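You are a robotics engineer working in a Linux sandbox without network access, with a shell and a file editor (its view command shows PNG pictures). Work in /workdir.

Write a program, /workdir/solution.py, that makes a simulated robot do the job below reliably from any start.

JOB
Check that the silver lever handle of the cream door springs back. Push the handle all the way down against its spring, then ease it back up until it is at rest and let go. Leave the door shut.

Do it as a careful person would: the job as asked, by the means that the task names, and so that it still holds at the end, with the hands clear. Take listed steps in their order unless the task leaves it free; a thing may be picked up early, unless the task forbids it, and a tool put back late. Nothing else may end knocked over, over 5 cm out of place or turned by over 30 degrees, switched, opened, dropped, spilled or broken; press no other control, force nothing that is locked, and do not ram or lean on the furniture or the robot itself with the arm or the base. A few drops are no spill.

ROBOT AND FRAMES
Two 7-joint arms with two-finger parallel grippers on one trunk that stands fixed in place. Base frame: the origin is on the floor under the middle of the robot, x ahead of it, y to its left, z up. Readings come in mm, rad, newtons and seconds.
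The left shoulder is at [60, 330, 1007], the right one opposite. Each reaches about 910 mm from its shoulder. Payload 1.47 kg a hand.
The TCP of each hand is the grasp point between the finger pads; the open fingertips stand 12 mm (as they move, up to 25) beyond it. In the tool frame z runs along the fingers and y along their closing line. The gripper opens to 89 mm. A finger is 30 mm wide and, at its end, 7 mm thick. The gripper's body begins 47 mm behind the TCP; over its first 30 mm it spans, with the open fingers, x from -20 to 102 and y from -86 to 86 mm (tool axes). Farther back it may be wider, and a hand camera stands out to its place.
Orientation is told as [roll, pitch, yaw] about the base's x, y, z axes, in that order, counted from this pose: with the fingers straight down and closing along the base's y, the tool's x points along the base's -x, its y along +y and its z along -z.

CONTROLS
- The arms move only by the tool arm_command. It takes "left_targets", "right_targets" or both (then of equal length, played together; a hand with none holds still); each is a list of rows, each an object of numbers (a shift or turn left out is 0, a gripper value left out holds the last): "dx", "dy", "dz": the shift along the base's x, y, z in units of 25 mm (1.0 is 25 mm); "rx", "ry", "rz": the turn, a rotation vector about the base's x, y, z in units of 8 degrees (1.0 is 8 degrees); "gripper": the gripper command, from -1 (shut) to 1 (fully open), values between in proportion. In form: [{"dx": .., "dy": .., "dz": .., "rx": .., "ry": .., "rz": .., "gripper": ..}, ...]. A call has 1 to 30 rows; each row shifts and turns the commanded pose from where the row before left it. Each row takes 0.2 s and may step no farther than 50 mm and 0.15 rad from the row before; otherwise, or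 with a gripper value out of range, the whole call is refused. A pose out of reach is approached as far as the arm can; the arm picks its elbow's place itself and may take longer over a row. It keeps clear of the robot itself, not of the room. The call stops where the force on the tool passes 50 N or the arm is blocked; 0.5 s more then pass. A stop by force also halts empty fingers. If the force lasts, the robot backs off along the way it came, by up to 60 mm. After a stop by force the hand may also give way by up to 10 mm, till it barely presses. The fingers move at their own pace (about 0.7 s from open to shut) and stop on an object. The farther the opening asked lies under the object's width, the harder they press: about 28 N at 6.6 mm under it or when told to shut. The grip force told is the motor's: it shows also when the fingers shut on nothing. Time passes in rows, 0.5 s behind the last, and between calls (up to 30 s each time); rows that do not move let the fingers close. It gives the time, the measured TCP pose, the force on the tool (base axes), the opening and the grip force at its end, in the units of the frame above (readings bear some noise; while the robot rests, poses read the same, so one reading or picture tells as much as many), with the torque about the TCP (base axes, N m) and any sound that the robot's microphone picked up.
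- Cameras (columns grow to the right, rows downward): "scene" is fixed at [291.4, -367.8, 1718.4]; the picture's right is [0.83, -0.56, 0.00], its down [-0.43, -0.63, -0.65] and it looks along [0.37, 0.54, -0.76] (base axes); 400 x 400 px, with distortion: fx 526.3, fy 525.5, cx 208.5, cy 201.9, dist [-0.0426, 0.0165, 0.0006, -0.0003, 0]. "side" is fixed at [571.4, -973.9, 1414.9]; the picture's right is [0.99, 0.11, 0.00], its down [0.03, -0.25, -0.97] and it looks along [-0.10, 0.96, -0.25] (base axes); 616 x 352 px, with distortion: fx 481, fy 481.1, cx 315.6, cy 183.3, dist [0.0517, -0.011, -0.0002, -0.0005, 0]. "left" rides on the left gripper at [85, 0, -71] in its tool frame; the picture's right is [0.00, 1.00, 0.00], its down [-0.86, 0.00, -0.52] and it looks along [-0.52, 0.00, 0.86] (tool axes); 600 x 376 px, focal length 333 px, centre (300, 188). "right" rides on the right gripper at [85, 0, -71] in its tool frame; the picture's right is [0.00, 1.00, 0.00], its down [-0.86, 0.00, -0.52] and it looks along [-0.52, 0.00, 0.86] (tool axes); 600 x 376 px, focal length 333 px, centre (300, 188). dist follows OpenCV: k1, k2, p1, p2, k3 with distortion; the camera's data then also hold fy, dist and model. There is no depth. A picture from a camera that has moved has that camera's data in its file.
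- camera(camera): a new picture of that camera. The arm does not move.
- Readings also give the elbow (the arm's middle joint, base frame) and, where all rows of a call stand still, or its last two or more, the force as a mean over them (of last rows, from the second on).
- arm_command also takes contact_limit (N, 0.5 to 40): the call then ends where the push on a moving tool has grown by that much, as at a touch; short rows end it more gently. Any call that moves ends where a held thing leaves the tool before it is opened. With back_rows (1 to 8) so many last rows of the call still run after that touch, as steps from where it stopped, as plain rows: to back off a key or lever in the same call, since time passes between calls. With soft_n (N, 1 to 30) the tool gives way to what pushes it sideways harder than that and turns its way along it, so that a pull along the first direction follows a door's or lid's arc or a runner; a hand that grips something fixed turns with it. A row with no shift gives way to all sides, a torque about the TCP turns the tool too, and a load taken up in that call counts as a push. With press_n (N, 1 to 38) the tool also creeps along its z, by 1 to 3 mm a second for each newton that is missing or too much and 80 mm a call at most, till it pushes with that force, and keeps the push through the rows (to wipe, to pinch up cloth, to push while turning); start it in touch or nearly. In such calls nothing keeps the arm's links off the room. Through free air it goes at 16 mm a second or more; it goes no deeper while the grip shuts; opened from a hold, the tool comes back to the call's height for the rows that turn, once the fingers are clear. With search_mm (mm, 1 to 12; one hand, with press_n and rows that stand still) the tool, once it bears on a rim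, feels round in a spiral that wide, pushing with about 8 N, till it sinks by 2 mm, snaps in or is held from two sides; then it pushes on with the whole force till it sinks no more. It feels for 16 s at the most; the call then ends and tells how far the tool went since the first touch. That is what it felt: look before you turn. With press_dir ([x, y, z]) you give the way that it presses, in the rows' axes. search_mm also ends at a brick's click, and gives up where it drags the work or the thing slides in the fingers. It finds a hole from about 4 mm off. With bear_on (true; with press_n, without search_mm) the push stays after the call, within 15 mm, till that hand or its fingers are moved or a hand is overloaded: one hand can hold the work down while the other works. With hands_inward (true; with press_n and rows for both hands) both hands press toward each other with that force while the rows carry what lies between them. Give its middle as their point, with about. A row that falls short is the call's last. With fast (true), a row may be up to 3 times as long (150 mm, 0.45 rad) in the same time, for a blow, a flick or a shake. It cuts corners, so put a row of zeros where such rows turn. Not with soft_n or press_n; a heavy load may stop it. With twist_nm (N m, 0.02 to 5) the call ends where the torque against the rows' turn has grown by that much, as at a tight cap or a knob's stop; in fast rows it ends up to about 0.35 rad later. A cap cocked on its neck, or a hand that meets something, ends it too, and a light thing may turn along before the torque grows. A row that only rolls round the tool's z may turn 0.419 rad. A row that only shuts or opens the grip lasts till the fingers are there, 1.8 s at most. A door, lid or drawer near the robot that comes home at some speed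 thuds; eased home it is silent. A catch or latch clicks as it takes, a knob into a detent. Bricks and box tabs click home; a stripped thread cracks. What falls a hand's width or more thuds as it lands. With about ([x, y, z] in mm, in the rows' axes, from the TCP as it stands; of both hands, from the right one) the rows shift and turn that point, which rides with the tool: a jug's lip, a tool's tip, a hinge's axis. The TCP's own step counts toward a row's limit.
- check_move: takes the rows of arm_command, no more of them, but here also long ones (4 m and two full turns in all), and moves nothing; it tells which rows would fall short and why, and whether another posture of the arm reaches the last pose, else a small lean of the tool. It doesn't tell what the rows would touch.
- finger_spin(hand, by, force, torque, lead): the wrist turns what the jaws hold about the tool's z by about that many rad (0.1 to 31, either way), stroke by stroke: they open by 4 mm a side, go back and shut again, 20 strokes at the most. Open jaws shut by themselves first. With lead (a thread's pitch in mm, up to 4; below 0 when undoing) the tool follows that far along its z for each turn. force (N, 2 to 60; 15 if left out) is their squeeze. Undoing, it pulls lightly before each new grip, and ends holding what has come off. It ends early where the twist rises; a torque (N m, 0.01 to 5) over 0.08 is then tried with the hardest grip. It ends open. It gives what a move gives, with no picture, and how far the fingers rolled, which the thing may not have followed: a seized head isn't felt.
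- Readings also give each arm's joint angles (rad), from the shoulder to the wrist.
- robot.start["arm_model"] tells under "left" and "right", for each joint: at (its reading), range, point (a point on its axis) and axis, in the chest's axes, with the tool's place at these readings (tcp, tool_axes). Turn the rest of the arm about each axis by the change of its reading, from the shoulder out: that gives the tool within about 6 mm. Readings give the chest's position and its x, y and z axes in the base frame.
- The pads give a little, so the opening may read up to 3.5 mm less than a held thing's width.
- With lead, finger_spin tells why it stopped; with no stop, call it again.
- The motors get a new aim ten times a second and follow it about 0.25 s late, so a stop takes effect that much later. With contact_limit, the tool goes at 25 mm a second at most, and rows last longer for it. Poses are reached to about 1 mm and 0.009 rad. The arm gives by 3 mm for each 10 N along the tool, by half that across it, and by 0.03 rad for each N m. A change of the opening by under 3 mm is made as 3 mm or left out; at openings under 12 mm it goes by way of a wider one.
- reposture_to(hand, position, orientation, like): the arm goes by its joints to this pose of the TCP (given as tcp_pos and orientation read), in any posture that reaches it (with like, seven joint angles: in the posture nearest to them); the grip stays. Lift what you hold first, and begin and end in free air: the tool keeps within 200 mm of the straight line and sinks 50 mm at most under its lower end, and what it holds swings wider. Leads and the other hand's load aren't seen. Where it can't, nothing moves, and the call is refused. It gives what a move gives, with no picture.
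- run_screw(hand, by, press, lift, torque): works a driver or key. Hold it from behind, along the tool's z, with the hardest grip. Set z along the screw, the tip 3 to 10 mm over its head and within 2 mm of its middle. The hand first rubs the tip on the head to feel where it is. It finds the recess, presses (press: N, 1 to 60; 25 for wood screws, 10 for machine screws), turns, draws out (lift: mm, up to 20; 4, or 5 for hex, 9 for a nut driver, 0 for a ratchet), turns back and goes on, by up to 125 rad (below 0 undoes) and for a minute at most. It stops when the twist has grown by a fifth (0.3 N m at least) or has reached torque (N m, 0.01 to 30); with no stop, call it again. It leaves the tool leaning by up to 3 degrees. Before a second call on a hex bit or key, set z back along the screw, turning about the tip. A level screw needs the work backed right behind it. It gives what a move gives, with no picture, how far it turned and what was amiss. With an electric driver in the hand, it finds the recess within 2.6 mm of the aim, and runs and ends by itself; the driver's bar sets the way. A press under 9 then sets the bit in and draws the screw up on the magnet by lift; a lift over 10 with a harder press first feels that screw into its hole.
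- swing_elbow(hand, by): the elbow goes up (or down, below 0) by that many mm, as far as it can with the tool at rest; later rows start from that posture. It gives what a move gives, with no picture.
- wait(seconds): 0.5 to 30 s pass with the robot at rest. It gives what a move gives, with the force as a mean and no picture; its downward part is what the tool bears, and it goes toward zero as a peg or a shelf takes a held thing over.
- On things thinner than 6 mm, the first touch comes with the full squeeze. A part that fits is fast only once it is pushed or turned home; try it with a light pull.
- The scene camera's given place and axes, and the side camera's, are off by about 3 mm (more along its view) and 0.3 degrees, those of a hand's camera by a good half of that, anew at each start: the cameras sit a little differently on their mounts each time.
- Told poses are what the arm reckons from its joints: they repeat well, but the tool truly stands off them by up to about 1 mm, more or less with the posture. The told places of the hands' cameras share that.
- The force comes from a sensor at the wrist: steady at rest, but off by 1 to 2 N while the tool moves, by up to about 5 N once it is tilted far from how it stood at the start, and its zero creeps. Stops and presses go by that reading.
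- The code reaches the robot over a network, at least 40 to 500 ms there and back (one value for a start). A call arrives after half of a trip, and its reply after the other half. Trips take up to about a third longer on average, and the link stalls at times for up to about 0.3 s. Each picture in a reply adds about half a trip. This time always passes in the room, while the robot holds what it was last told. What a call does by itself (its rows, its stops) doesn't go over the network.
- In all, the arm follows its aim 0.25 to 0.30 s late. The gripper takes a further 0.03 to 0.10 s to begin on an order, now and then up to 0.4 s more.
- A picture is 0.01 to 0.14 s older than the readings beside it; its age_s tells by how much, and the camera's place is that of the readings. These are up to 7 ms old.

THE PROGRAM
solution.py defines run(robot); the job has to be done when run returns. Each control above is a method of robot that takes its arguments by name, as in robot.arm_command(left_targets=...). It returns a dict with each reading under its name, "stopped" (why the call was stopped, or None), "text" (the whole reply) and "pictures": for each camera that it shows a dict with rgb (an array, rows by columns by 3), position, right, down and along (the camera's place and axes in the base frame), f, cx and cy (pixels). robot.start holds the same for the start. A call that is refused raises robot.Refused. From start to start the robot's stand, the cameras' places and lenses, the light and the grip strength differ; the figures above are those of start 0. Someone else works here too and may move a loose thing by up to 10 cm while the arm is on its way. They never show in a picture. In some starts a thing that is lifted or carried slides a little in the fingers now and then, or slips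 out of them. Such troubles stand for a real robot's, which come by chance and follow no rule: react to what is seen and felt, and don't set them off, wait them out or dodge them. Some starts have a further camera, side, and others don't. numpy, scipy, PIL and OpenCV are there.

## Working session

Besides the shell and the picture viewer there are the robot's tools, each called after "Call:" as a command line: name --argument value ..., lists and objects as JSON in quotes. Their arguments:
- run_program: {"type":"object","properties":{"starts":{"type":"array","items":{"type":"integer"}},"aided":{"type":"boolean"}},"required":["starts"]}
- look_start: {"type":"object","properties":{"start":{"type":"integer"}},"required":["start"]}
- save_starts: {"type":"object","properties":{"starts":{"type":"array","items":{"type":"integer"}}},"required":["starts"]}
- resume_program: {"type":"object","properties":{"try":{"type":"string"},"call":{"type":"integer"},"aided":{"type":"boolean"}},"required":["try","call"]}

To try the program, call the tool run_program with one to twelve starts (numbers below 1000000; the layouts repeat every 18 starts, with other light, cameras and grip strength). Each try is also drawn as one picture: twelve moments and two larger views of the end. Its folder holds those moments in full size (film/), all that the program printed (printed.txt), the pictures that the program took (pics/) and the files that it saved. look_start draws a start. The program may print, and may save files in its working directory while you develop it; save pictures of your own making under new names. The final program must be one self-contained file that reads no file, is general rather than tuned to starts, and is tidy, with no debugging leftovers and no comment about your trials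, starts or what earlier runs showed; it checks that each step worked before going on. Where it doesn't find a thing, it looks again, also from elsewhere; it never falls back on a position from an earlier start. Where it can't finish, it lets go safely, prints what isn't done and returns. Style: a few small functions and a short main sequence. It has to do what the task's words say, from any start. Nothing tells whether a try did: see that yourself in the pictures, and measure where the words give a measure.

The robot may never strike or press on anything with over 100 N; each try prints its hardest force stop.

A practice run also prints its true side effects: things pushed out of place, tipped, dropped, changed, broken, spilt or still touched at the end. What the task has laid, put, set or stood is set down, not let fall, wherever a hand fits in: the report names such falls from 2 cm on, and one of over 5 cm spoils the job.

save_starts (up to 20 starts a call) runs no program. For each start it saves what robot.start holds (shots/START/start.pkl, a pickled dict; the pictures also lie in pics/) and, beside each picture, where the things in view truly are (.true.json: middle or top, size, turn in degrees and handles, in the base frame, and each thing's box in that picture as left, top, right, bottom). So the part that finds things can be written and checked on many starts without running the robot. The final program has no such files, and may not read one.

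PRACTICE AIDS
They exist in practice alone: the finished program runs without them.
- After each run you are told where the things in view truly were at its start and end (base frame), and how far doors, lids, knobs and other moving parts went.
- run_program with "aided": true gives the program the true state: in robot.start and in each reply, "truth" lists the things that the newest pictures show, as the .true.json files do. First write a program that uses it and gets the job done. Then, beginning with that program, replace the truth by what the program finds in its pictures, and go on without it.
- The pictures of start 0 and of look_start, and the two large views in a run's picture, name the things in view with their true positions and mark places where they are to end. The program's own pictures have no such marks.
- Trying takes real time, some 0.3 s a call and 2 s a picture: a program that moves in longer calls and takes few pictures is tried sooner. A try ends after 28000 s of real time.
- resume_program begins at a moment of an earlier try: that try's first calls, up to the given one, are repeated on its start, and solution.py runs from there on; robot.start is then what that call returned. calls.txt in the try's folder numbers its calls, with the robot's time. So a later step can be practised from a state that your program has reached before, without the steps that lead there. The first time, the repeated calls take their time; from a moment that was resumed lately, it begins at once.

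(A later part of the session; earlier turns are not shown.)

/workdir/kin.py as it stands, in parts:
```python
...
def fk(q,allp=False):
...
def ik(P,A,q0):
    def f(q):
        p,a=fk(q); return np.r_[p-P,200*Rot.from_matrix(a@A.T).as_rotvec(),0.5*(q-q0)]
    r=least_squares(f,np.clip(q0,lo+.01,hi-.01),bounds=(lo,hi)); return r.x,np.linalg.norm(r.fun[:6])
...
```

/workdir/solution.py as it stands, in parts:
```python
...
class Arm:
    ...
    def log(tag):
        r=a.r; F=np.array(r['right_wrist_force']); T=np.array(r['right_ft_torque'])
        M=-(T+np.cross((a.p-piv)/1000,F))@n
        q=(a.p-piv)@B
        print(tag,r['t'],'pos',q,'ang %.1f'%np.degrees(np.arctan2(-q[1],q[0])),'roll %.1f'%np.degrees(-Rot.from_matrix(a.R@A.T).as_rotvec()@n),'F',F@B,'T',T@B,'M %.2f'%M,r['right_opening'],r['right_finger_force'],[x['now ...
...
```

```bash
cd /workdir; head -42 runs/004_start0/printed.txt
```

```text
at 17.9 pos [ 85.06  -1.7  -54.38] ang 1.1 roll 0.2 F [-0.85  0.6  -1.27] T [ 0.09  0.15 -0.01] M -0.04 88.8 0.0 [-0.0, 0.0] None []
shut 20.8 pos [ 84.92   0.7  -54.09] ang -0.5 roll 0.8 F [-1.06  4.4  -1.63] T [ 0.15  0.1  -0.5 ] M 0.13 15.6 28.0 [-0.0, -0.0] None []
down 22.6 pos [ 84.78  -2.5  -54.09] ang 1.7 roll 3.2 F [-1.27  5.   -2.12] T [ 0.06  0.29 -0.29] M -0.13 15.6 27.9 [2.1, -0.0] None []
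down 24.6 pos [ 84.71  -6.5  -53.88] ang 4.4 roll 6.1 F [-0.99  4.8  -1.41] T [ 0.13 -0.06 -0.2 ] M -0.20 15.6 27.6 [4.9, 0.0] None []
down 26.4 pos [ 84.22 -11.6  -54.09] ang 7.8 roll 9.5 F [-1.41  5.3  -1.84] T [ 0.17  0.15 -0.23] M -0.20 15.6 27.8 [8.4, -0.0] None []
down 28.2 pos [ 83.44 -15.7  -54.16] ang 10.7 roll 12.4 F [-1.13  5.3  -2.4 ] T [ 0.16  0.35 -0.18] M -0.24 15.6 27.2 [11.2, -0.0] None []
down 30.1 pos [ 82.38 -20.1  -54.09] ang 13.7 roll 15.3 F [-0.99  4.5  -1.27] T [-0.04  0.17 -0.14] M -0.21 15.6 28.2 [14.1, 0.0] None []
down 32.0 pos [ 81.11 -24.5  -54.09] ang 16.8 roll 18.4 F [-1.13  5.2  -2.4 ] T [ 0.16  0.34 -0.16] M -0.24 15.6 28.0 [17.2, -0.0] None []
down 33.9 pos [ 79.83 -28.4  -54.09] ang 19.6 roll 21.1 F [-1.41  5.3  -2.12] T [ 0.33  0.3  -0.11] M -0.28 15.6 28.1 [19.9, -0.0] None []
down 35.8 pos [ 78.06 -32.7  -53.88] ang 22.7 roll 24.3 F [-0.49  6.2  -3.46] T [ 0.3   0.17 -0.21] M -0.26 15.6 27.7 [23.1, -0.0] None []
down 37.6 pos [ 76.44 -36.7  -53.95] ang 25.6 roll 27.2 F [-1.27  5.4  -1.13] T [ 0.25  0.41 -0.06] M -0.30 15.6 27.9 [26.0, 0.0] None []
down 39.4 pos [ 74.46 -40.3  -53.95] ang 28.4 roll 30.0 F [-0.71  6.2  -3.96] T [ 0.03 -0.01 -0.2 ] M -0.24 15.6 28.2 [28.7, -0.0] None []
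down 41.3 pos [ 72.41 -44.1  -54.16] ang 31.3 roll 32.9 F [-0.28  6.9  -2.69] T [ 0.18  0.25 -0.17] M -0.32 15.6 27.5 [31.6, -0.0] None []
down 43.2 pos [ 69.72 -48.1  -54.16] ang 34.6 roll 36.2 F [-1.63  6.8  -3.89] T [ 0.32  0.31 -0.09] M -0.30 15.6 27.9 [34.9, -0.0] None []
down 45.0 pos [ 67.25 -51.3  -53.95] ang 37.3 roll 39.0 F [-0.21  6.1  -3.61] T [ 0.01  0.02 -0.11] M -0.29 15.6 27.7 [37.7, -0.0] None []
down 46.9 pos [ 65.12 -54.2  -53.95] ang 39.8 roll 41.5 F [-0.42  7.8  -3.82] T [0.32 0.44 0.29] M -0.77 15.6 28.5 [40.0, -0.0] None []
down 48.7 pos [ 65.12 -54.2  -53.95] ang 39.8 roll 41.8 F [ 2.05  8.3  -2.19] T [-0.01  0.08  0.76] M -1.42 15.6 27.4 [40.0, -0.0] None []
down 50.7 pos [ 65.12 -54.1  -54.38] ang 39.7 roll 42.7 F [ 5.02  9.3  -0.35] T [-0.04 -0.07  0.92] M -1.80 16.0 28.1 [40.0, 0.1] None []
t: 50.7
left_tcp_pos: [355.1, 164.7, 1166.2]
left_orientation: [0.0, 0.0, 0.0]
left_wrist_force: [0.2, -0.1, 0.1]
left_mean force: [0.19, -0.24, 0.04]
left_ft_torque: [0.02, 0.03, 0.01]
left_opening: 88.8
left_finger_force: 0.0
left_joint angles: [1.089, -0.459, -0.4, 1.861, -0.175, 1.707, -2.438]
left_elbow: [38.0, 415.9, 1291.0]
right_tcp_pos: [608.5, 95.6, 965.9]
right_orientation: [1.593, -0.868, -0.787]
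right_wrist_force: [-3.8, 3.3, 9.3]
right_mean force: [-3.82, 3.62, 9.27]
right_ft_torque: [0.68, 0.62, -0.07]
right_opening: 16.0
right_finger_force: 28.1
right_joint angles: [3.056, -1.058, -2.255, 1.983, -0.304, -1.047, -3.051]
right_elbow: [334.1, -313.1, 1122.1]
right joints allow a turn about the tool's z of: [6.283, 0.0]
chest position: [-0.4, 0.2, 1006.9]
chest axes: [[1.0, 0.0, 0.0003], [0.0, 1.0, -0.0001], [-0.0003, 0.0001, 1.0]]
up 53.3 pos [ 65.41 -54.3  -55.23] ang 39.7 roll 41.6 F [ 1.7   5.2  -0.57] T [-0.01  0.16  0.07] M -0.50 15.6 28.3 [40.0, 0.1] None []
up 55.4 pos [ 67.81 -51.2  -54.94] ang 37.1 roll 38.8 F [ 2.26  4.9  -1.13] T [ 0.2   0.02 -0.18] M -0.26 15.6 28.0 [37.5, 0.1] None []
```

View /workdir/runs/004_start0/film.png

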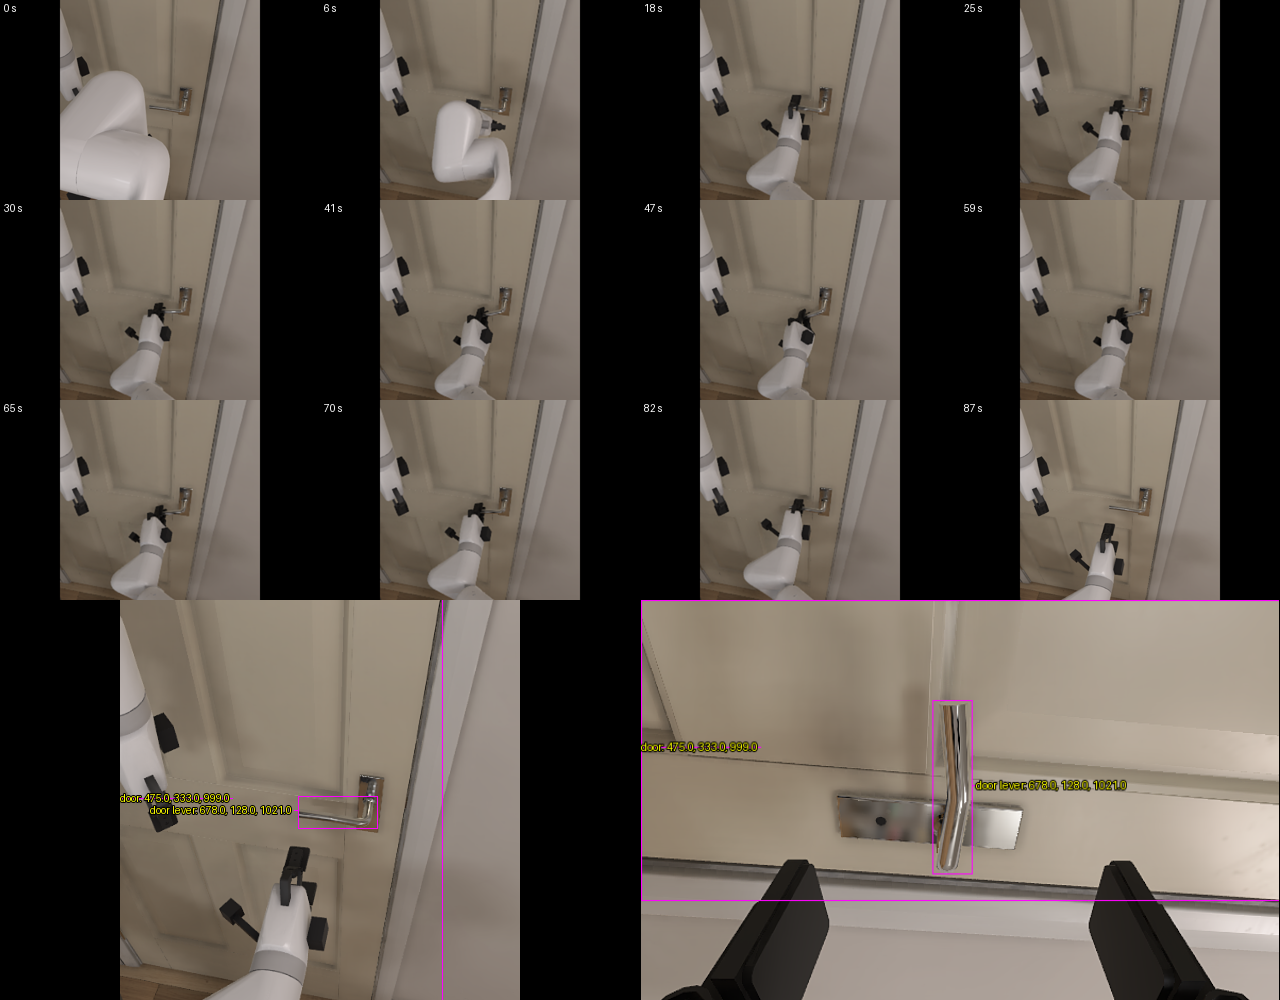

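```bash
cd /workdir; cat > door.py <<'E'
import pickle,numpy as np,cv2,time
def find_door(pictures):
    spots, warmth = [], []
    for pic in pictures:
        rgb = cv2.blur(pic["rgb"].astype(np.float32), (3, 3))[1::3, 1::3]
        row, col = np.mgrid[1:pic["rgb"].shape[0]:3, 1:pic["rgb"].shape[1]:3]
        rays = (pic["along"] + ((col - pic["cx"]) / pic["f"])[..., None] * pic["right"]
                + ((row - pic["cy"]) / pic["f"])[..., None] * pic["down"])
        grey = rgb.mean(axis=2)
        use = (rays[..., 2] < -0.5) & (grey > 0.45 * np.median(grey))
        rays, rgb = rays[use], rgb[use]
        spots.append((pic["position"] - rays * pic["position"][2] / rays[:, 2:])[:, :2])
        tint = np.log((rgb[:, 0] + 1) / (rgb[:, 2] + 1))
        warmth.append((tint - tint.mean()) / tint.std())
    spots, warmth = np.vstack(spots), np.concatenate(warmth)
    def split(yaw):
        depth = spots @ [np.cos(yaw), np.sin(yaw)]
        order = np.argsort(depth)
        gain = np.cumsum(warmth[order])
        return gain.max() / len(gain), yaw, depth[order[gain.argmax()]]
    _, yaw, _ = max(map(split, np.radians(np.arange(-90, 91, 3))))
    return max(map(split, yaw + np.radians(np.arange(-3, 3, 0.1))))
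if __name__=='__main__':
  for s in range(36):
    d=pickle.load(open(f'shots/{s}/start.pkl','rb'));t=time.time()
    o=[find_door([d['pictures'][c] for c in cs]) for cs in (('left','right'),('left',),('right',))]
    print(s,*['| %.2f %.1f %.0f'%(g,np.degrees(y),D) for g,y,D in o],round(time.time()-t,2))
E
python door.py
cat > kin3.py <<'E'
from kin import *
np.set_printoptions(precision=2,suppress=True,linewidth=150)
n=np.array([.7071,.7071,0]); t=np.array([-.7071,.7071,0]);up=np.array([0,0,1.])
like=np.array([0.3,0.3,0.1,2.3,0,-1,0.])
def show(tag,P,A,q):
    q,e=ik(P,A,q); print(tag,P,q,round(e,1),'margin %.2f'%np.minimum(q-lo,hi-q).min(),fk(q,1)[2][3],fk(q,1)[2][4]); return q
top=np.c_[up,np.cross(n,up),n]
for T in (-428,-528):
    piv=552*n+T*t+1020*up
    for D in (300,250):
      q=show('survey',(552-D)*n-380*t+1200*up,top,like)
    q=show('close',piv-190*n+30*t+40*up,top,q)
    for sy in (1,):
      A=Rot.from_rotvec(-n*np.radians(8)).as_matrix()@np.c_[t,up,n]
      H=piv+85*t-54*n
      for k in (1,2,3): q=show('roll',H-120*n,top@Rot.from_rotvec(Rot.from_matrix(top.T@A).as_rotvec()*k/3).as_matrix(),q)
      q=show('grip',H,A,q)
      for a in (20,40,60):
        R=Rot.from_rotvec(-n*np.radians(a)).as_matrix()
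        q=show('turn',piv+R@(H-piv),R@A,q)
E
python kin3.py
```

```text
0 | 0.45 44.0 559 | 0.45 44.7 545 | 0.46 43.8 560 0.26
1 | 0.45 44.2 554 | 0.45 44.3 552 | 0.45 43.7 561 0.24
2 | 0.45 44.1 552 | 0.45 44.4 556 | 0.46 43.7 552 0.24
3 | 0.45 44.2 552 | 0.45 44.6 547 | 0.46 43.9 553 0.24
4 | 0.45 44.2 552 | 0.45 44.7 546 | 0.46 44.1 556 0.25
5 | 0.45 43.9 559 | 0.45 44.4 546 | 0.46 43.5 559 0.24
6 | 0.45 44.1 556 | 0.45 44.5 551 | 0.46 43.8 557 0.23
7 | 0.45 43.9 558 | 0.45 44.2 555 | 0.45 43.5 564 0.24
8 | 0.45 44.2 551 | 0.45 44.2 551 | 0.45 43.7 554 0.24
9 | 0.45 44.0 553 | 0.45 44.3 551 | 0.46 43.5 553 0.24
10 | 0.46 44.0 559 | 0.45 44.0 560 | 0.46 43.7 557 0.24
11 | 0.45 43.8 560 | 0.45 44.1 555 | 0.46 43.8 563 0.24
12 | 0.45 44.0 559 | 0.45 44.1 557 | 0.45 43.6 564 0.24
13 | 0.46 44.2 555 | 0.45 44.8 548 | 0.46 43.8 561 0.23
14 | 0.46 44.1 552 | 0.45 44.1 552 | 0.46 43.6 557 0.24
15 | 0.45 43.8 554 | 0.45 44.1 552 | 0.46 43.5 557 0.23
16 | 0.45 44.2 552 | 0.44 44.8 545 | 0.46 44.1 554 0.24
17 | 0.46 44.0 550 | 0.45 44.7 537 | 0.46 44.0 550 0.23
18 | 0.45 44.0 554 | 0.45 44.4 542 | 0.45 43.5 557 0.24
19 | 0.45 44.0 554 | 0.45 44.7 547 | 0.45 43.6 559 0.23
20 | 0.45 44.1 554 | 0.45 44.5 550 | 0.46 43.2 561 0.23
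21 | 0.45 44.5 554 | 0.45 44.7 553 | 0.45 43.8 556 0.23
22 | 0.45 44.4 548 | 0.45 44.6 546 | 0.46 43.7 560 0.23
23 | 0.45 44.2 552 | 0.45 44.3 551 | 0.46 43.7 561 0.23
24 | 0.45 44.5 553 | 0.45 44.8 551 | 0.46 43.8 554 0.22
25 | 0.45 44.6 548 | 0.45 44.7 547 | 0.45 43.9 555 0.22
26 | 0.45 43.8 559 | 0.45 44.5 552 | 0.46 43.5 561 0.23
27 | 0.45 44.2 546 | 0.45 44.4 544 | 0.46 43.5 556 0.22
28 | 0.45 44.5 548 | 0.45 44.7 546 | 0.45 43.7 557 0.22
29 | 0.45 43.9 560 | 0.45 44.7 544 | 0.46 43.5 560 0.22
30 | 0.45 44.1 556 | 0.45 44.2 554 | 0.46 43.8 557 0.23
31 | 0.45 44.0 558 | 0.45 44.3 556 | 0.46 43.6 562 0.23
32 | 0.45 44.1 554 | 0.45 44.2 555 | 0.46 43.7 555 0.23
33 | 0.45 44.0 553 | 0.45 44.3 551 | 0.46 43.9 553 0.23
34 | 0.46 43.8 558 | 0.45 44.4 544 | 0.46 43.5 559 0.23
35 | 0.45 44.0 554 | 0.45 44.3 552 | 0.46 43.8 558 0.23
survey [ 446.89  -90.51 1200.  ] [ 0.34 -0.42 -0.17  2.68 -0.84 -0.85  0.55] 0.0 margin 0.48 [  -4.1  -362.09 1295.84] [ 300.57 -293.2  1135.38]
survey [ 482.24  -55.15 1200.  ] [ 0.35 -0.26 -0.07  2.56 -0.7  -0.85  0.49] 0.0 margin 0.60 [  38.46 -341.49 1303.57] [ 332.86 -254.78 1132.9 ]
close [ 537.4   -25.46 1060.  ] [ 0.41  0.29 -0.05  2.47 -0.44 -1.22  0.18] 0.0 margin 0.44 [ 183.04 -278.34 1272.9 ] [ 372.33 -209.4   985.26]
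roll [ 509.82   24.75 1020.  ] [ 0.65  0.41 -0.09  2.46 -0.23 -1.32 -0.48] 0.0 margin 0.34 [ 194.92 -233.82 1254.12] [ 340.4  -154.84  944.41]
roll [ 509.82   24.75 1020.  ] [ 0.75  0.42 -0.21  2.46 -0.23 -1.33 -1.  ] 0.0 margin 0.33 [ 188.83 -223.85 1253.29] [ 342.94 -157.38  944.83]
roll [ 509.82   24.75 1020.  ] [ 0.86  0.43 -0.33  2.46 -0.23 -1.34 -1.52] 0.0 margin 0.32 [ 182.22 -212.96 1251.74] [ 345.7  -160.14  945.47]
grip [ 594.67  109.6  1020.  ] [ 0.84  0.67 -0.28  2.   -0.19 -1.11 -1.45] 0.0 margin 0.55 [ 218.26 -175.68 1206.18] [433.94 -78.68 946.58]
turn [598.3  105.98 990.93] [ 0.91  0.76 -0.39  1.97 -0.17 -1.17 -1.72] 0.0 margin 0.49 [ 222.01 -154.69 1184.64] [441.5  -86.24 919.2 ]
turn [608.73  95.54 965.36] [ 0.95  0.87 -0.5   1.92 -0.17 -1.23 -1.97] 0.0 margin 0.43 [ 227.29 -137.1  1159.8 ] [ 457.01 -101.74  896.55]
turn [624.72  79.55 946.39] [ 0.98  0.98 -0.62  1.87 -0.16 -1.27 -2.2 ] 0.0 margin 0.39 [ 233.88 -124.42 1133.71] [ 478.71 -123.45  881.97]
survey [ 446.89  -90.51 1200.  ] [ 0.34 -0.42 -0.17  2.68 -0.84 -0.85  0.55] 0.0 margin 0.48 [  -4.1  -362.09 1295.84] [ 300.57 -293.2  1135.38]
survey [ 482.24  -55.15 1200.  ] [ 0.35 -0.26 -0.07  2.56 -0.7  -0.85  0.49] 0.0 margin 0.60 [  38.46 -341.49 1303.57] [ 332.86 -254.78 1132.9 ]
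close [ 608.11  -96.17 1060.  ] [ 0.2   0.41 -0.11  2.24 -0.73 -1.22  0.35] 0.0 margin 0.44 [ 222.82 -301.84 1254.37] [ 452.24 -289.31  988.8 ]
roll [ 580.53  -45.96 1020.  ] [ 0.43  0.49 -0.17  2.31 -0.53 -1.31 -0.33] 0.0 margin 0.35 [ 230.43 -262.13 1241.2 ] [ 418.89 -233.33  946.29]
roll [ 580.53  -45.96 1020.  ] [ 0.54  0.5  -0.29  2.31 -0.52 -1.33 -0.85] 0.0 margin 0.33 [ 226.92 -248.3  1239.32] [ 421.66 -236.1   947.35]
roll [ 580.53  -45.96 1020.  ] [ 0.65  0.53 -0.43  2.3  -0.51 -1.36 -1.35] 0.0 margin 0.30 [ 222.97 -232.81 1236.14] [ 424.75 -239.19  948.81]
grip [ 665.38   38.89 1020.  ] [ 0.64  0.75 -0.34  1.84 -0.43 -1.12 -1.26] 0.0 margin 0.54 [ 258.68 -203.04 1188.44] [ 514.03 -158.77  951.47]
turn [669.01  35.27 990.93] [ 0.71  0.85 -0.44  1.81 -0.39 -1.19 -1.56] 0.0 margin 0.47 [ 265.53 -184.22 1165.19] [ 520.46 -165.2   924.43]
turn [679.44  24.83 965.36] [ 0.74  0.96 -0.55  1.74 -0.36 -1.25 -1.82] 0.0 margin 0.41 [ 274.38 -170.28 1137.6 ] [ 534.86 -179.6   902.26]
turn [695.43   8.84 946.39] [ 0.75  1.08 -0.66  1.66 -0.33 -1.29 -2.06] 0.0 margin 0.37 [ 284.54 -163.26 1108.53] [ 555.43 -200.17  888.15]
```

```bash
cd /workdir; cat > kin4.py <<'E'
from kin import *
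np.set_printoptions(precision=2,suppress=True,linewidth=150)
n=np.array([.7071,.7071,0]); t=np.array([-.7071,.7071,0]);up=np.array([0,0,1.])
q1=np.array([ 0.34,-0.42,-0.17,2.68,-0.84,-0.85,0.55])
for s in (0,3,21,25,30):
    q0=np.array(pickle.load(open(f'shots/{s}/start.pkl','rb'))['right_joint angles'])
    P=np.array([fk(q0+(q1-q0)*u)[0] for u in np.linspace(0,1,11)])
    print(s,(P@n).round(),(P@t).round(),P[:,2].round())
E
python kin4.py
cat > solution.py <<'E'
import pickle
import numpy as np, cv2
from scipy.spatial.transform import Rotation as Rot
np.set_printoptions(precision=2,suppress=True,linewidth=200)
R0=np.diag([-1.,1,-1])
UP=np.array([0,0,1.])
E
sed -n '/^def find_door/,/^if __name/p' door.py | head -n -1 >> solution.py
cat >> solution.py <<'E'
class Arm:
    def __init__(s,robot):
        s.robot=robot; s.take(robot.start)
    def take(s,r):
        s.r=r; s.p=np.array(r['right_tcp_pos']); s.R=Rot.from_euler('xyz',r['right_orientation']).as_matrix()@R0
    def go(s,p,R,**kw):
        d=p-s.p; rv=Rot.from_matrix(R@s.R.T).as_rotvec()
        n=int(max(1,np.ceil(np.linalg.norm(d)/25),np.ceil(np.linalg.norm(rv)/.1)))
        s.rows(d,rv,n,**kw)
        print('go',s.r['t'],s.p-p,s.r['right_joint angles'],s.r['stopped'])
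    def rows(s,d,rv,n,still=0,**kw):
        row=dict(zip(('dx','dy','dz','rx','ry','rz'),map(float,np.r_[d/25/n,np.degrees(rv)/8/n])))
        r=s.robot.arm_command(right_targets=[row]*n+[{}]*still,**kw); s.take(r)
def run(robot):
    L=[t for t in robot.start['truth'] if t['name']=='door lever'][0]
    piv=np.array(L['pivot']); n=-np.array(L['axis']); n/=np.linalg.norm(n); t=np.cross(UP,n)
    a=Arm(robot); pics=[]
    def shot(): pics.append(robot.camera(camera='right')['pictures']['right'])
    _,yaw,D=find_door([robot.start['pictures'][c] for c in ('left','right')])
    m=np.array([np.cos(yaw),np.sin(yaw),0]); u=np.cross(UP,m)
    top=np.c_[UP,np.cross(m,UP),m]
    P=(D-300)*m+(a.p@u)*u+1200*UP
    a.take(robot.reposture_to(hand='right',position=list(P),orientation=list(Rot.from_matrix(top@R0).as_euler('xyz')),like=[0.3,-0.4,-0.2,2.6,-0.8,-0.9,0.5]))
    print(a.r['text'])
    shot()
    a.go(piv-170*n-10*t+50*UP,top); shot()
    H=piv+85*t-54*n+0.5*UP
    A=Rot.from_rotvec(-n*np.radians(8)).as_matrix()@np.c_[t,UP,n]
    a.go(H-110*n,A); shot()
    a.go(H,A,contact_limit=8)
    B=np.c_[t,UP,n]
    def log(tag):
        r=a.r; F=np.array(r['right_wrist_force']); T=np.array(r['right_ft_torque'])
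        M=-(T+np.cross((a.p-piv)/1000,F))@n
        q=(a.p-piv)@B
        print(tag,r['t'],'pos',q,'ang %.1f'%np.degrees(np.arctan2(-q[1],q[0])),'roll %.1f'%np.degrees(-Rot.from_matrix(a.R@A.T).as_rotvec()@n),'F',F@B,'T',T@B,'M %.2f'%M,r['right_opening'],r['right_finger_force'],[x['now'] for x in r['truth']],r['stopped'],[l for l in r['text'].split('\n') if 'sound' in l or 'hear' in l])
    log('at')
    a.take(robot.arm_command(right_targets=[{'gripper':-1}]+[{}]*3)); log('shut')
    a.rows(n*1.0,np.zeros(3),2,still=2); log('lean')
    for k in range(2):
        a.rows(np.zeros(3),-n*np.radians(28),28,still=2,about=list(piv-a.p),twist_nm=0.5); log('down')
        if a.r['stopped']: break
    print(a.r['text'])
    a.take(robot.wait(seconds=0.5)); log('wait')
    q=(a.p-piv)@B; ang=np.degrees(np.arctan2(-q[1],q[0]))
    a.rows(np.zeros(3),n*np.radians(ang-6),28,still=2,about=list(piv-a.p)); log('up')
    for k in range(6):
        a.rows(np.zeros(3),n*np.radians(1.5),6,still=2,about=list(piv-a.p)); log('up')
    a.take(robot.arm_command(right_targets=[{'gripper':1}]+[{}]*3)); log('open')
    a.go(H-110*n,A); log('away'); shot()
    pickle.dump((pics,L,(yaw,D)),open('views.pkl','wb'))
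E
```

```text
0 [136. 184. 224. 256. 280. 297. 305. 306. 297. 279. 251.] [-367. -399. -430. -456. -474. -482. -479. -465. -443. -414. -382.] [1218. 1206. 1201. 1201. 1204. 1207. 1210. 1210. 1208. 1205. 1201.]
3 [200. 238. 269. 291. 307. 317. 320. 317. 305. 283. 251.] [-336. -383. -427. -464. -489. -502. -500. -485. -458. -423. -382.] [1211. 1199. 1193. 1193. 1196. 1200. 1203. 1205. 1204. 1203. 1201.]
21 [145. 199. 241. 273. 295. 310. 317. 316. 305. 284. 251.] [-285. -332. -381. -424. -457. -477. -482. -473. -452. -420. -382.] [1259. 1244. 1235. 1231. 1230. 1229. 1227. 1222. 1215. 1207. 1201.]
25 [130. 184. 228. 261. 286. 302. 311. 311. 302. 283. 251.] [-292. -338. -385. -427. -459. -478. -482. -473. -451. -419. -382.] [1258. 1242. 1233. 1229. 1228. 1227. 1225. 1221. 1214. 1207. 1201.]
30 [103. 150. 190. 224. 251. 271. 283. 288. 285. 273. 251.] [-378. -406. -433. -456. -470. -475. -471. -457. -437. -411. -382.] [1159. 1153. 1153. 1158. 1166. 1175. 1184. 1191. 1195. 1199. 1201.]
```

Call:
run_program --starts '[3,4]' --aided true

```text
start 3: the program ran to its end; ended at 62 s after 22 calls; force stops 0; side effects: none; picture: runs/005_start3/film.png
truly, at the start (base frame, mm): door lever middle [679.0, 130.0, 1021.0], turned to -0.0 degrees (shut 0.0, open 40.0); door middle [475.0, 334.0, 999.0], turned to 0.0 degrees (shut 0.0, open 100.0)
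truly, at the end (base frame, mm): door lever middle [679.0, 130.0, 1021.0], turned to -0.0 degrees (shut 0.0, open 40.0); door middle [475.0, 334.0, 999.0], turned to -0.0 degrees (shut 0.0, open 100.0)
truly, parts that move: door lever turns from 0 (shut) to 40 (open) degrees: -0 at the start, -0 to 39.8 on the way, -0 at the end; door turns from 0 (shut) to 100 (open) degrees: 0 at the start, 0 to 0 on the way, -0 at the end
.12  0.21] M -0.37 15.5 28.4 [39.7, -0.0] stopped in row 16 (right hand): the torque grew by the amount asked; the commanded pose is now the measured one []
t: 35.1
left_tcp_pos: [364.4, 143.2, 1180.5]
left_orientation: [0.0, 0.0, 0.0]
left_wrist_force: [0.0, 0.1, 0.0]
left_ft_torque: [-0.02, 0.0, 0.0]
left_opening: 88.9
left_finger_force: 0.0
left_joint angles: [0.833, -0.344, -0.209, 1.758, -0.07, 1.719, -2.517]
left_elbow: [33.9, 375.0, 1299.9]
right_tcp_pos: [608.8, 96.7, 966.1]
right_orientation: [1.574, -0.845, -0.78]
right_wrist_force: [-4.3, -0.2, 0.2]
right_ft_torque: [0.24, 0.05, -0.12]
right_opening: 15.5
right_finger_force: 28.4
right_joint angles: [-1.696, -1.749, 1.546, 1.909, 0.134, -1.25, -0.759]
right_elbow: [147.9, -49.9, 956.0]
right joints allow a turn about the tool's z of: [5.236, -2.618]
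chest position: [0.1, 0.1, 1006.9]
chest axes: [[1.0, 0.0, 0.0001], [0.0, 1.0, -0.0001], [-0.0001, 0.0001, 1.0]]
stopped in row 16 (right hand): the torque grew by the amount asked; the commanded pose is now the measured one
wait 36.1 pos [ 65.62 -53.9  -53.46] ang 39.4 roll 40.4 F [ 2.4   0.8  -3.39] T [-0.11 -0.13  0.18] M -0.37 15.5 28.2 [39.8, 0.0] None []
up 42.7 pos [ 84.43  -9.9  -53.46] ang 6.7 roll 7.2 F [ 2.26 -0.3  -2.4 ] T [-0.03 -0.12  0.13] M -0.12 15.1 28.1 [6.8, 0.0] None []
up 44.9 pos [ 84.64  -7.5  -53.39] ang 5.1 roll 5.8 F [ 1.91  0.9  -3.32] T [ 0.14 -0.31  0.06] M -0.15 15.1 27.8 [5.4, 0.0] None []
up 47.1 pos [ 85.06  -5.   -53.53] ang 3.4 roll 4.1 F [ 1.77 -0.2  -3.46] T [ 0.16 -0.33  0.18] M -0.18 15.5 28.1 [3.7, 0.0] None []
up 49.3 pos [ 85.06  -3.3  -53.39] ang 2.2 roll 2.8 F [ 0.92 -0.3  -2.19] T [-0.07 -0.22  0.1 ] M -0.08 15.1 27.6 [2.4, 0.0] None []
up 51.5 pos [ 84.92  -1.2  -53.53] ang 0.8 roll 1.4 F [ 1.41  0.6  -3.54] T [-0.21 -0.12  0.03] M -0.08 15.1 27.8 [1.0, 0.0] None []
up 54.4 pos [ 85.14   0.3  -53.32] ang -0.2 roll 0.1 F [ 1.27 -3.3  -3.96] T [-0.09 -0.07 -0.25] M 0.53 15.5 27.9 [-0.0, 0.0] None ['heard: thud']
up 56.6 pos [ 85.06   0.3  -53.25] ang -0.2 roll -0.2 F [  0.85 -11.4   -3.82] T [ 0.06 -0.13 -0.77] M 1.74 15.5 27.8 [-0.0, -0.0] None []
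open 60.2 pos [ 85.21  -0.7  -53.39] ang 0.5 roll -1.9 F [ 0.99 -0.1  -2.97] T [-0.02 -0.15 -0.01] M 0.01 88.9 0.2 [-0.0, -0.0] None []
go 62.0 [ 0.17 -0.44  4.6 ] [-1.477, -1.349, 1.625, 2.372, -0.101, -1.473, -0.335] None
away 62.0 pos [  84.57    5.1  -164.19] ang -3.5 roll -0.0 F [ 1.13 -0.2  -3.11] T [-0.04 -0.18 -0.02] M 0.04 88.9 0.0 [-0.0, -0.0] None []

start 4: the program ran to its end; ended at 58 s after 22 calls; force stops 0; side effects: none; picture: runs/005_start4/film.png
truly, at the start (base frame, mm): door lever middle [750.0, 59.0, 1021.0], turned to -0.0 degrees (shut 0.0, open 40.0); door middle [546.0, 263.0, 999.0], turned to 0.0 degrees (shut 0.0, open 100.0)
truly, at the end (base frame, mm): door lever middle [750.0, 59.0, 1021.0], turned to -0.0 degrees (shut 0.0, open 40.0); door middle [546.0, 263.0, 999.0], turned to -0.0 degrees (shut 0.0, open 100.0)
truly, parts that move: door lever turns from 0 (shut) to 40 (open) degrees: -0 at the start, -0 to 39.7 on the way, -0 at the end; door turns from 0 (shut) to 100 (open) degrees: 0 at the start, 0 to 0 on the way, -0 at the end
[2.97 0.2  5.37] T [-0.25 -0.39  0.16] M -0.33 15.6 28.1 [39.7, -0.0] stopped in row 15 (right hand): the torque grew by the amount asked; the commanded pose is now the measured one []
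t: 32.5
left_tcp_pos: [365.4, 139.7, 1239.7]
left_orientation: [0.0, 0.0, 0.0]
left_wrist_force: [0.1, 0.1, 0.2]
left_ft_torque: [0.0, 0.0, -0.01]
left_opening: 88.8
left_finger_force: 0.1
left_joint angles: [0.878, -0.241, -0.246, 1.48, -0.061, 1.897, -2.524]
left_elbow: [57.2, 354.0, 1304.1]
right_tcp_pos: [679.5, 24.6, 966.3]
right_orientation: [1.583, -0.845, -0.785]
right_wrist_force: [1.7, 5.9, 0.2]
right_ft_torque: [0.29, -0.07, -0.39]
right_opening: 15.6
right_finger_force: 28.1
right_joint angles: [-2.004, -1.7, 1.569, 1.698, 0.133, -1.353, -0.827]
right_elbow: [229.0, -88.1, 968.8]
right joints allow a turn about the tool's z of: [5.061, -2.618]
chest position: [0.1, -0.2, 1006.9]
chest axes: [[1.0, 0.0, 0.0], [0.0, 1.0, 0.0], [0.0, 0.0, 1.0]]
stopped in row 15 (right hand): the torque grew by the amount asked; the commanded pose is now the measured one
wait 33.5 pos [ 65.05 -53.7  -54.31] ang 39.5 roll 40.4 F [ 2.9  -0.7   6.15] T [-0.13 -0.26  0.2 ] M -0.31 15.6 27.9 [39.7, 0.0] None []
up 40.1 pos [ 84.15  -9.5  -54.16] ang 6.4 roll 6.8 F [ 3.25 -2.4   4.95] T [-0.54 -0.21  0.21] M -0.04 15.6 28.2 [6.2, 0.0] None []
up 42.2 pos [ 84.29  -7.2  -54.16] ang 4.9 roll 5.1 F [ 2.55 -2.5   6.08] T [-0.52 -0.35  0.32] M -0.13 15.6 27.7 [4.5, 0.0] None []
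up 44.4 pos [ 84.36  -5.3  -54.24] ang 3.6 roll 3.6 F [ 2.62 -2.3   5.73] T [-0.57 -0.31  0.33] M -0.15 15.6 27.8 [3.0, 0.0] None []
up 46.6 pos [ 84.5   -2.9  -54.09] ang 2.0 roll 2.3 F [ 2.47 -2.1   5.02] T [-0.51 -0.2   0.2 ] M -0.03 15.6 27.6 [1.7, -0.0] None []
up 48.8 pos [ 84.5   -0.8  -54.24] ang 0.5 roll 0.7 F [ 2.55 -2.3   4.95] T [-0.53 -0.29  0.19] M 0.00 15.6 28.0 [0.2, -0.0] None []
up 50.9 pos [ 84.43  -0.5  -54.16] ang 0.3 roll 0.2 F [ 2.76 -7.5   5.02] T [-0.45 -0.36 -0.3 ] M 0.93 15.6 28.0 [-0.0, -0.0] None []
up 53.1 pos [ 84.36  -0.5  -54.24] ang 0.3 roll -0.4 F [  2.19 -14.2    4.45] T [-0.09 -0.12 -0.91] M 2.11 15.6 28.4 [-0.0, -0.0] None []
open 55.9 pos [ 84.36  -0.4  -54.24] ang 0.3 roll 0.2 F [ 2.33 -2.2   5.59] T [-0.35 -0.35 -0.01] M 0.19 88.8 0.0 [-0.0, -0.0] None []
go 57.5 [-0.63  0.46  4.4 ] [-1.831, -1.339, 1.669, 2.176, -0.147, -1.628, -0.309] None
away 57.5 pos [  85.77    4.9  -164.12] ang -3.3 roll -2.4 F [ 2.55 -2.    5.52] T [-0.31 -0.38 -0.  ] M 0.18 88.8 0.1 [-0.0, -0.0] None []
```

```bash
cd /workdir; for r in 005_start3 005_start4; do grep -E "^(right_joint|right_tcp|right_elb|go|at|shut|lean|down|stopped)" runs/$r/printed.txt | cut -c1-230; cat runs/$r/calls.txt | head -12; done
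python - <<'E'
import pickle,numpy as np
from PIL import Image
M=Image.new('RGB',(1800,752))
for j,r in enumerate(('005_start3','005_start4')):
    p,L,_=pickle.load(open(f'runs/{r}/views.pkl','rb'))
    for k,v in enumerate(p[:3]): M.paste(Image.fromarray(v['rgb']),(k*600,j*376))
M.save('m.png')
E
```

```text
right_tcp_pos: [412.9, -63.6, 1199.9]
right_joint angles: [-1.145, -1.068, 0.873, 2.609, -0.819, -1.515, 1.443]
right_elbow: [-2.8, -94.0, 1178.0]
go 8.9 [-0.56 -0.02  0.9 ] [-1.822, -0.848, 1.833, 2.246, -0.424, -1.466, 0.967] None
go 14.0 [ 0.37  0.46 -0.8 ] [-1.478, -1.606, 1.51, 2.367, -0.024, -1.485, -0.068] None
go 19.2 [0.49 0.18 0.2 ] [-1.639, -1.587, 1.513, 1.946, -0.028, -1.23, -0.079] None
at 19.2 pos [ 84.78   0.7  -53.53] ang -0.5 roll 0.1 F [ 0.85 -0.3  -3.54] T [-0.04 -0.13  0.  ] M 0.03 88.9 0.0 [-0.0, 0.0] None []
shut 21.1 pos [ 84.92   0.2  -53.67] ang -0.1 roll 0.2 F [ 0.85 -0.4  -2.69] T [-0.16 -0.2  -0.04] M 0.08 15.5 27.6 [-0.0, 0.0] None []
lean 22.5 pos [ 84.99   0.2  -53.6 ] ang -0.1 roll 0.2 F [ 2.33 -0.3  -7.14] T [-0.06 -0.36 -0.08] M 0.11 15.1 27.6 [-0.0, -0.0] None []
down 31.5 pos [ 75.38 -39.   -53.32] ang 27.4 roll 28.0 F [ 3.11  0.4  -7.78] T [-0.01  0.03  0.17] M -0.32 15.5 27.9 [27.6, -0.0] None []
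down 35.1 pos [ 65.69 -53.9  -53.39] ang 39.4 roll 40.4 F [ 2.9   0.2  -3.18] T [-0.13 -0.12  0.21] M -0.37 15.5 28.4 [39.7, -0.0] stopped in row 16 (right hand): the torque grew by the amount asked; the commanded pose is now the 
right_tcp_pos: [608.8, 96.7, 966.1]
right_joint angles: [-1.696, -1.749, 1.546, 1.909, 0.134, -1.25, -0.759]
right_elbow: [147.9, -49.9, 956.0]
stopped in row 16 (right hand): the torque grew by the amount asked; the commanded pose is now the measured one
go 62.0 [ 0.17 -0.44  4.6 ] [-1.477, -1.349, 1.625, 2.372, -0.101, -1.473, -0.335] None
1 5.7 s reposture_to
2 5.7 s camera
3 8.9 s arm_command
4 9.0 s camera
5 14.0 s arm_command
6 14.0 s camera
7 19.2 s arm_command
8 21.1 s arm_command
9 22.5 s arm_command
10 31.5 s arm_command
11 35.1 s arm_command
12 36.1 s wait
right_tcp_pos: [438.1, -89.5, 1200.1]
right_joint angles: [-1.201, -0.908, 0.918, 2.569, -0.852, -1.511, 1.306]
right_elbow: [23.1, -117.9, 1212.9]
go 8.2 [-0.16 -0.12 -0.3 ] [-2.274, -0.805, 2.087, 1.986, -0.585, -1.478, 0.918] None
go 12.4 [-0.33  0.66  1.4 ] [-1.827, -1.342, 1.672, 2.178, -0.145, -1.623, -0.349] None
go 17.4 [ 0.19 -0.42 -0.5 ] [-1.946, -1.375, 1.723, 1.766, -0.12, -1.33, -0.325] None
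at 17.4 pos [ 84.57   0.   -54.16] ang -0.0 roll -0.2 F [ 2.62 -2.2   5.3 ] T [-0.32 -0.39 -0.01] M 0.19 88.8 0.0 [-0.0, 0.0] None []
shut 19.4 pos [ 84.36  -0.5  -54.38] ang 0.3 roll 0.2 F [ 1.98 -1.8   5.23] T [-0.31 -0.25 -0.11] M 0.26 15.6 27.8 [-0.0, 0.0] None []
lean 20.8 pos [ 84.36  -0.5  -54.38] ang 0.3 roll 0.3 F [ 0.42 -1.8   4.1 ] T [-0.11 -0.3  -0.08] M 0.23 15.6 27.9 [-0.0, -0.0] None []
down 28.9 pos [ 75.31 -38.9  -54.38] ang 27.3 roll 27.8 F [2.69 0.1  2.97] T [-0.18 -0.05  0.13] M -0.24 15.6 28.1 [27.3, -0.0] None []
down 32.5 pos [ 65.12 -53.7  -54.38] ang 39.5 roll 40.4 F [2.97 0.2  5.37] T [-0.25 -0.39  0.16] M -0.33 15.6 28.1 [39.7, -0.0] stopped in row 15 (right hand): the torque grew by the amount asked; the commanded pose is now the mea
right_tcp_pos: [679.5, 24.6, 966.3]
right_joint angles: [-2.004, -1.7, 1.569, 1.698, 0.133, -1.353, -0.827]
right_elbow: [229.0, -88.1, 968.8]
stopped in row 15 (right hand): the torque grew by the amount asked; the commanded pose is now the measured one
go 57.5 [-0.63  0.46  4.4 ] [-1.831, -1.339, 1.669, 2.176, -0.147, -1.628, -0.309] None
1 5.3 s reposture_to
2 5.4 s camera
3 8.2 s arm_command
4 8.2 s camera
5 12.4 s arm_command
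6 12.4 s camera
7 17.4 s arm_command
8 19.4 s arm_command
9 20.8 s arm_command
10 28.9 s arm_command
11 32.5 s arm_command
12 33.5 s wait
```

View /workdir/m.png

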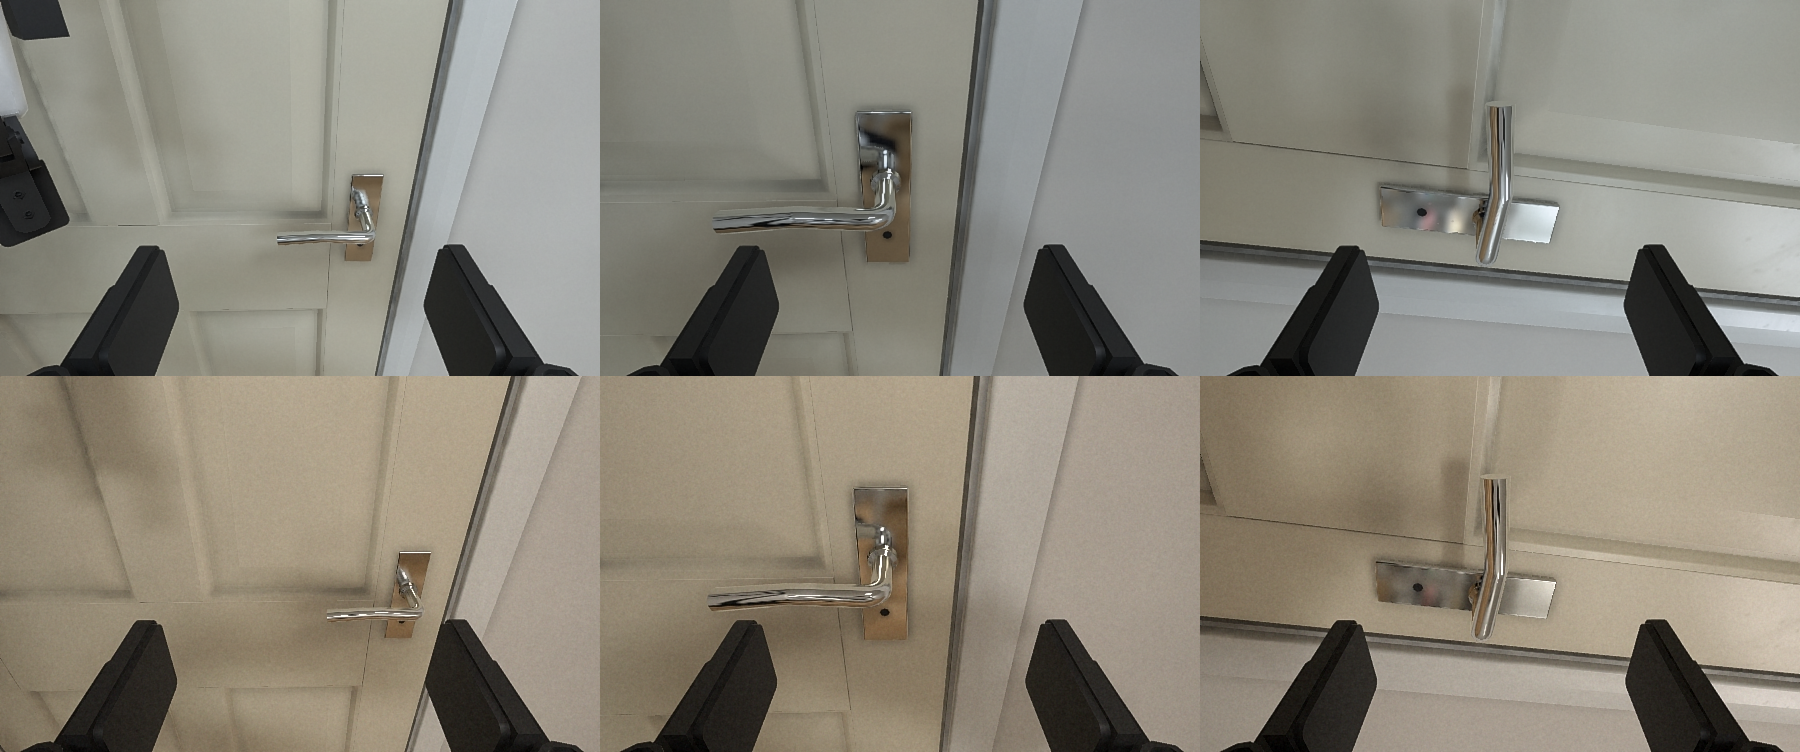

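View /workdir/runs/005_start3/film.png

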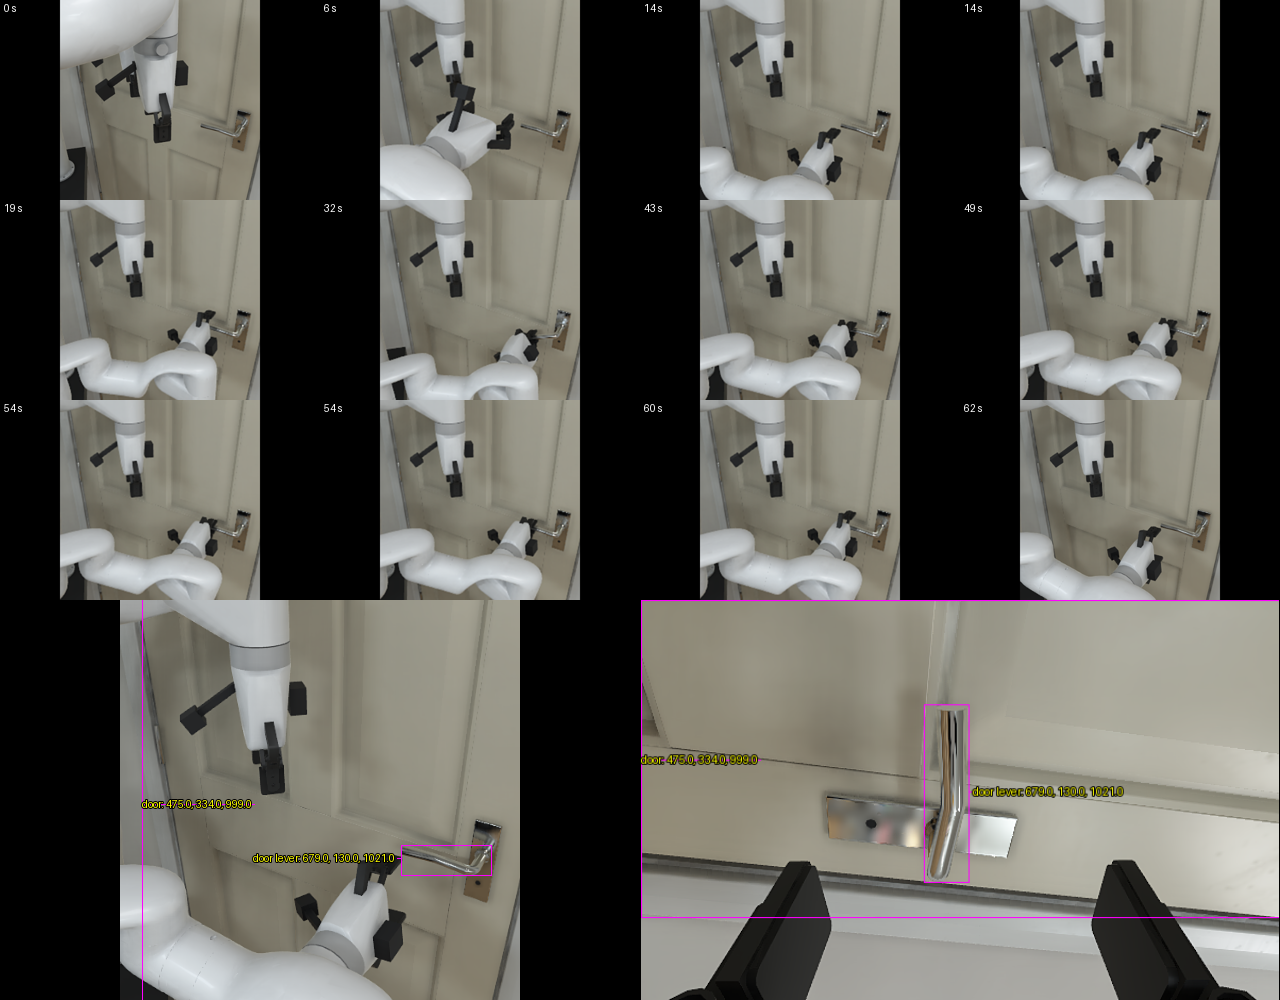

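```bash
cd /workdir; cp solution.py exp1.py; python - <<'E'
s=open('exp1.py').read()
head=s[:s.index('def run(robot)')]
open('exphead.py','w').write(head)
body='''
def run(robot):
    L=[t for t in robot.start['truth'] if t['name']=='door lever'][0]
    piv=np.array(L['pivot']); n=-np.array(L['axis']); n/=np.linalg.norm(n); t=np.cross(UP,n)
    a=Arm(robot)
    top=np.c_[UP,np.cross(n,UP),n]
    def J(tag): print(tag,a.r['t'],a.p,a.r['right_joint angles'],a.r['right_elbow'],a.r['stopped'])
    P=(552-280)*n-380*t+1180*UP
    a.take(robot.reposture_to(hand='right',position=list(P),orientation=list(Rot.from_matrix(top@R0).as_euler('xyz')),like=[0.35,-0.26,-0.07,2.6,-0.7,-0.9,0.5])); J('rep')
    for like in ([0.35,-0.26,-0.07,2.6,-0.7,-0.9,0.5],[1.5,-0.5,-1,2.6,-0.7,-0.7,0],[-1,0.6,1.5,2.6,-0.7,-0.7,0]):
        try:
            a.take(robot.reposture_to(hand='right',position=list(P),orientation=list(Rot.from_matrix(top@R0).as_euler('xyz')),like=like)); J('rep')
        except robot.Refused as e: print('refused',e)
    a.take(robot.swing_elbow(hand='right',by=200)); J('swing'); print(a.r['text'].split('\\n')[-1])
    a.go(piv-170*n-10*t+50*UP,top); J('close')
    H=piv+85*t-54*n+0.5*UP
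    A=Rot.from_rotvec(-n*np.radians(8)).as_matrix()@np.c_[t,UP,n]
    a.go(H-110*n,A); J('pre')
    a.go(H,A,contact_limit=8); J('at')
    B=np.c_[t,UP,n]
    def log(tag):
        r=a.r; F=np.array(r['right_wrist_force']); T=np.array(r['right_ft_torque'])
        M=-(T+np.cross((a.p-piv)/1000,F))@n
        q=(a.p-piv)@B
        print(tag,r['t'],'ang %.1f'%np.degrees(np.arctan2(-q[1],q[0])),'Fn %.1f'%(F@n),'M %.2f'%M,[x['now'] for x in r['truth']],r['stopped'],[l for l in r['text'].split('\\n') if 'sound' in l or 'hear' in l])
    a.take(robot.arm_command(right_targets=[{'gripper':-1}]+[{}]*3)); log('shut')
    a.rows(n*1.0,np.zeros(3),2,still=2); log('lean')
    def turn(d,k,**kw): a.rows(np.zeros(3),-n*np.radians(d),k,about=list(piv-a.p),**kw)
    for rep in range(3):
      for k in (4,8,15,30,60):
        turn(30,12)
        turn(-26,12); log('  near')
        for c in range((k+29)//30): turn(-4.5/((k+29)//30),min(k,30)); log('home %.2f deg/s'%(4.5/k/.2))
        turn(.5,1)
    J('end')
    a.take(robot.arm_command(right_targets=[{'gripper':1}]+[{}]*3)); log('open')
    a.go(H-110*n,A)
'''
open('solution.py','w').write(head+body)
E
```

```text
(no output)
```

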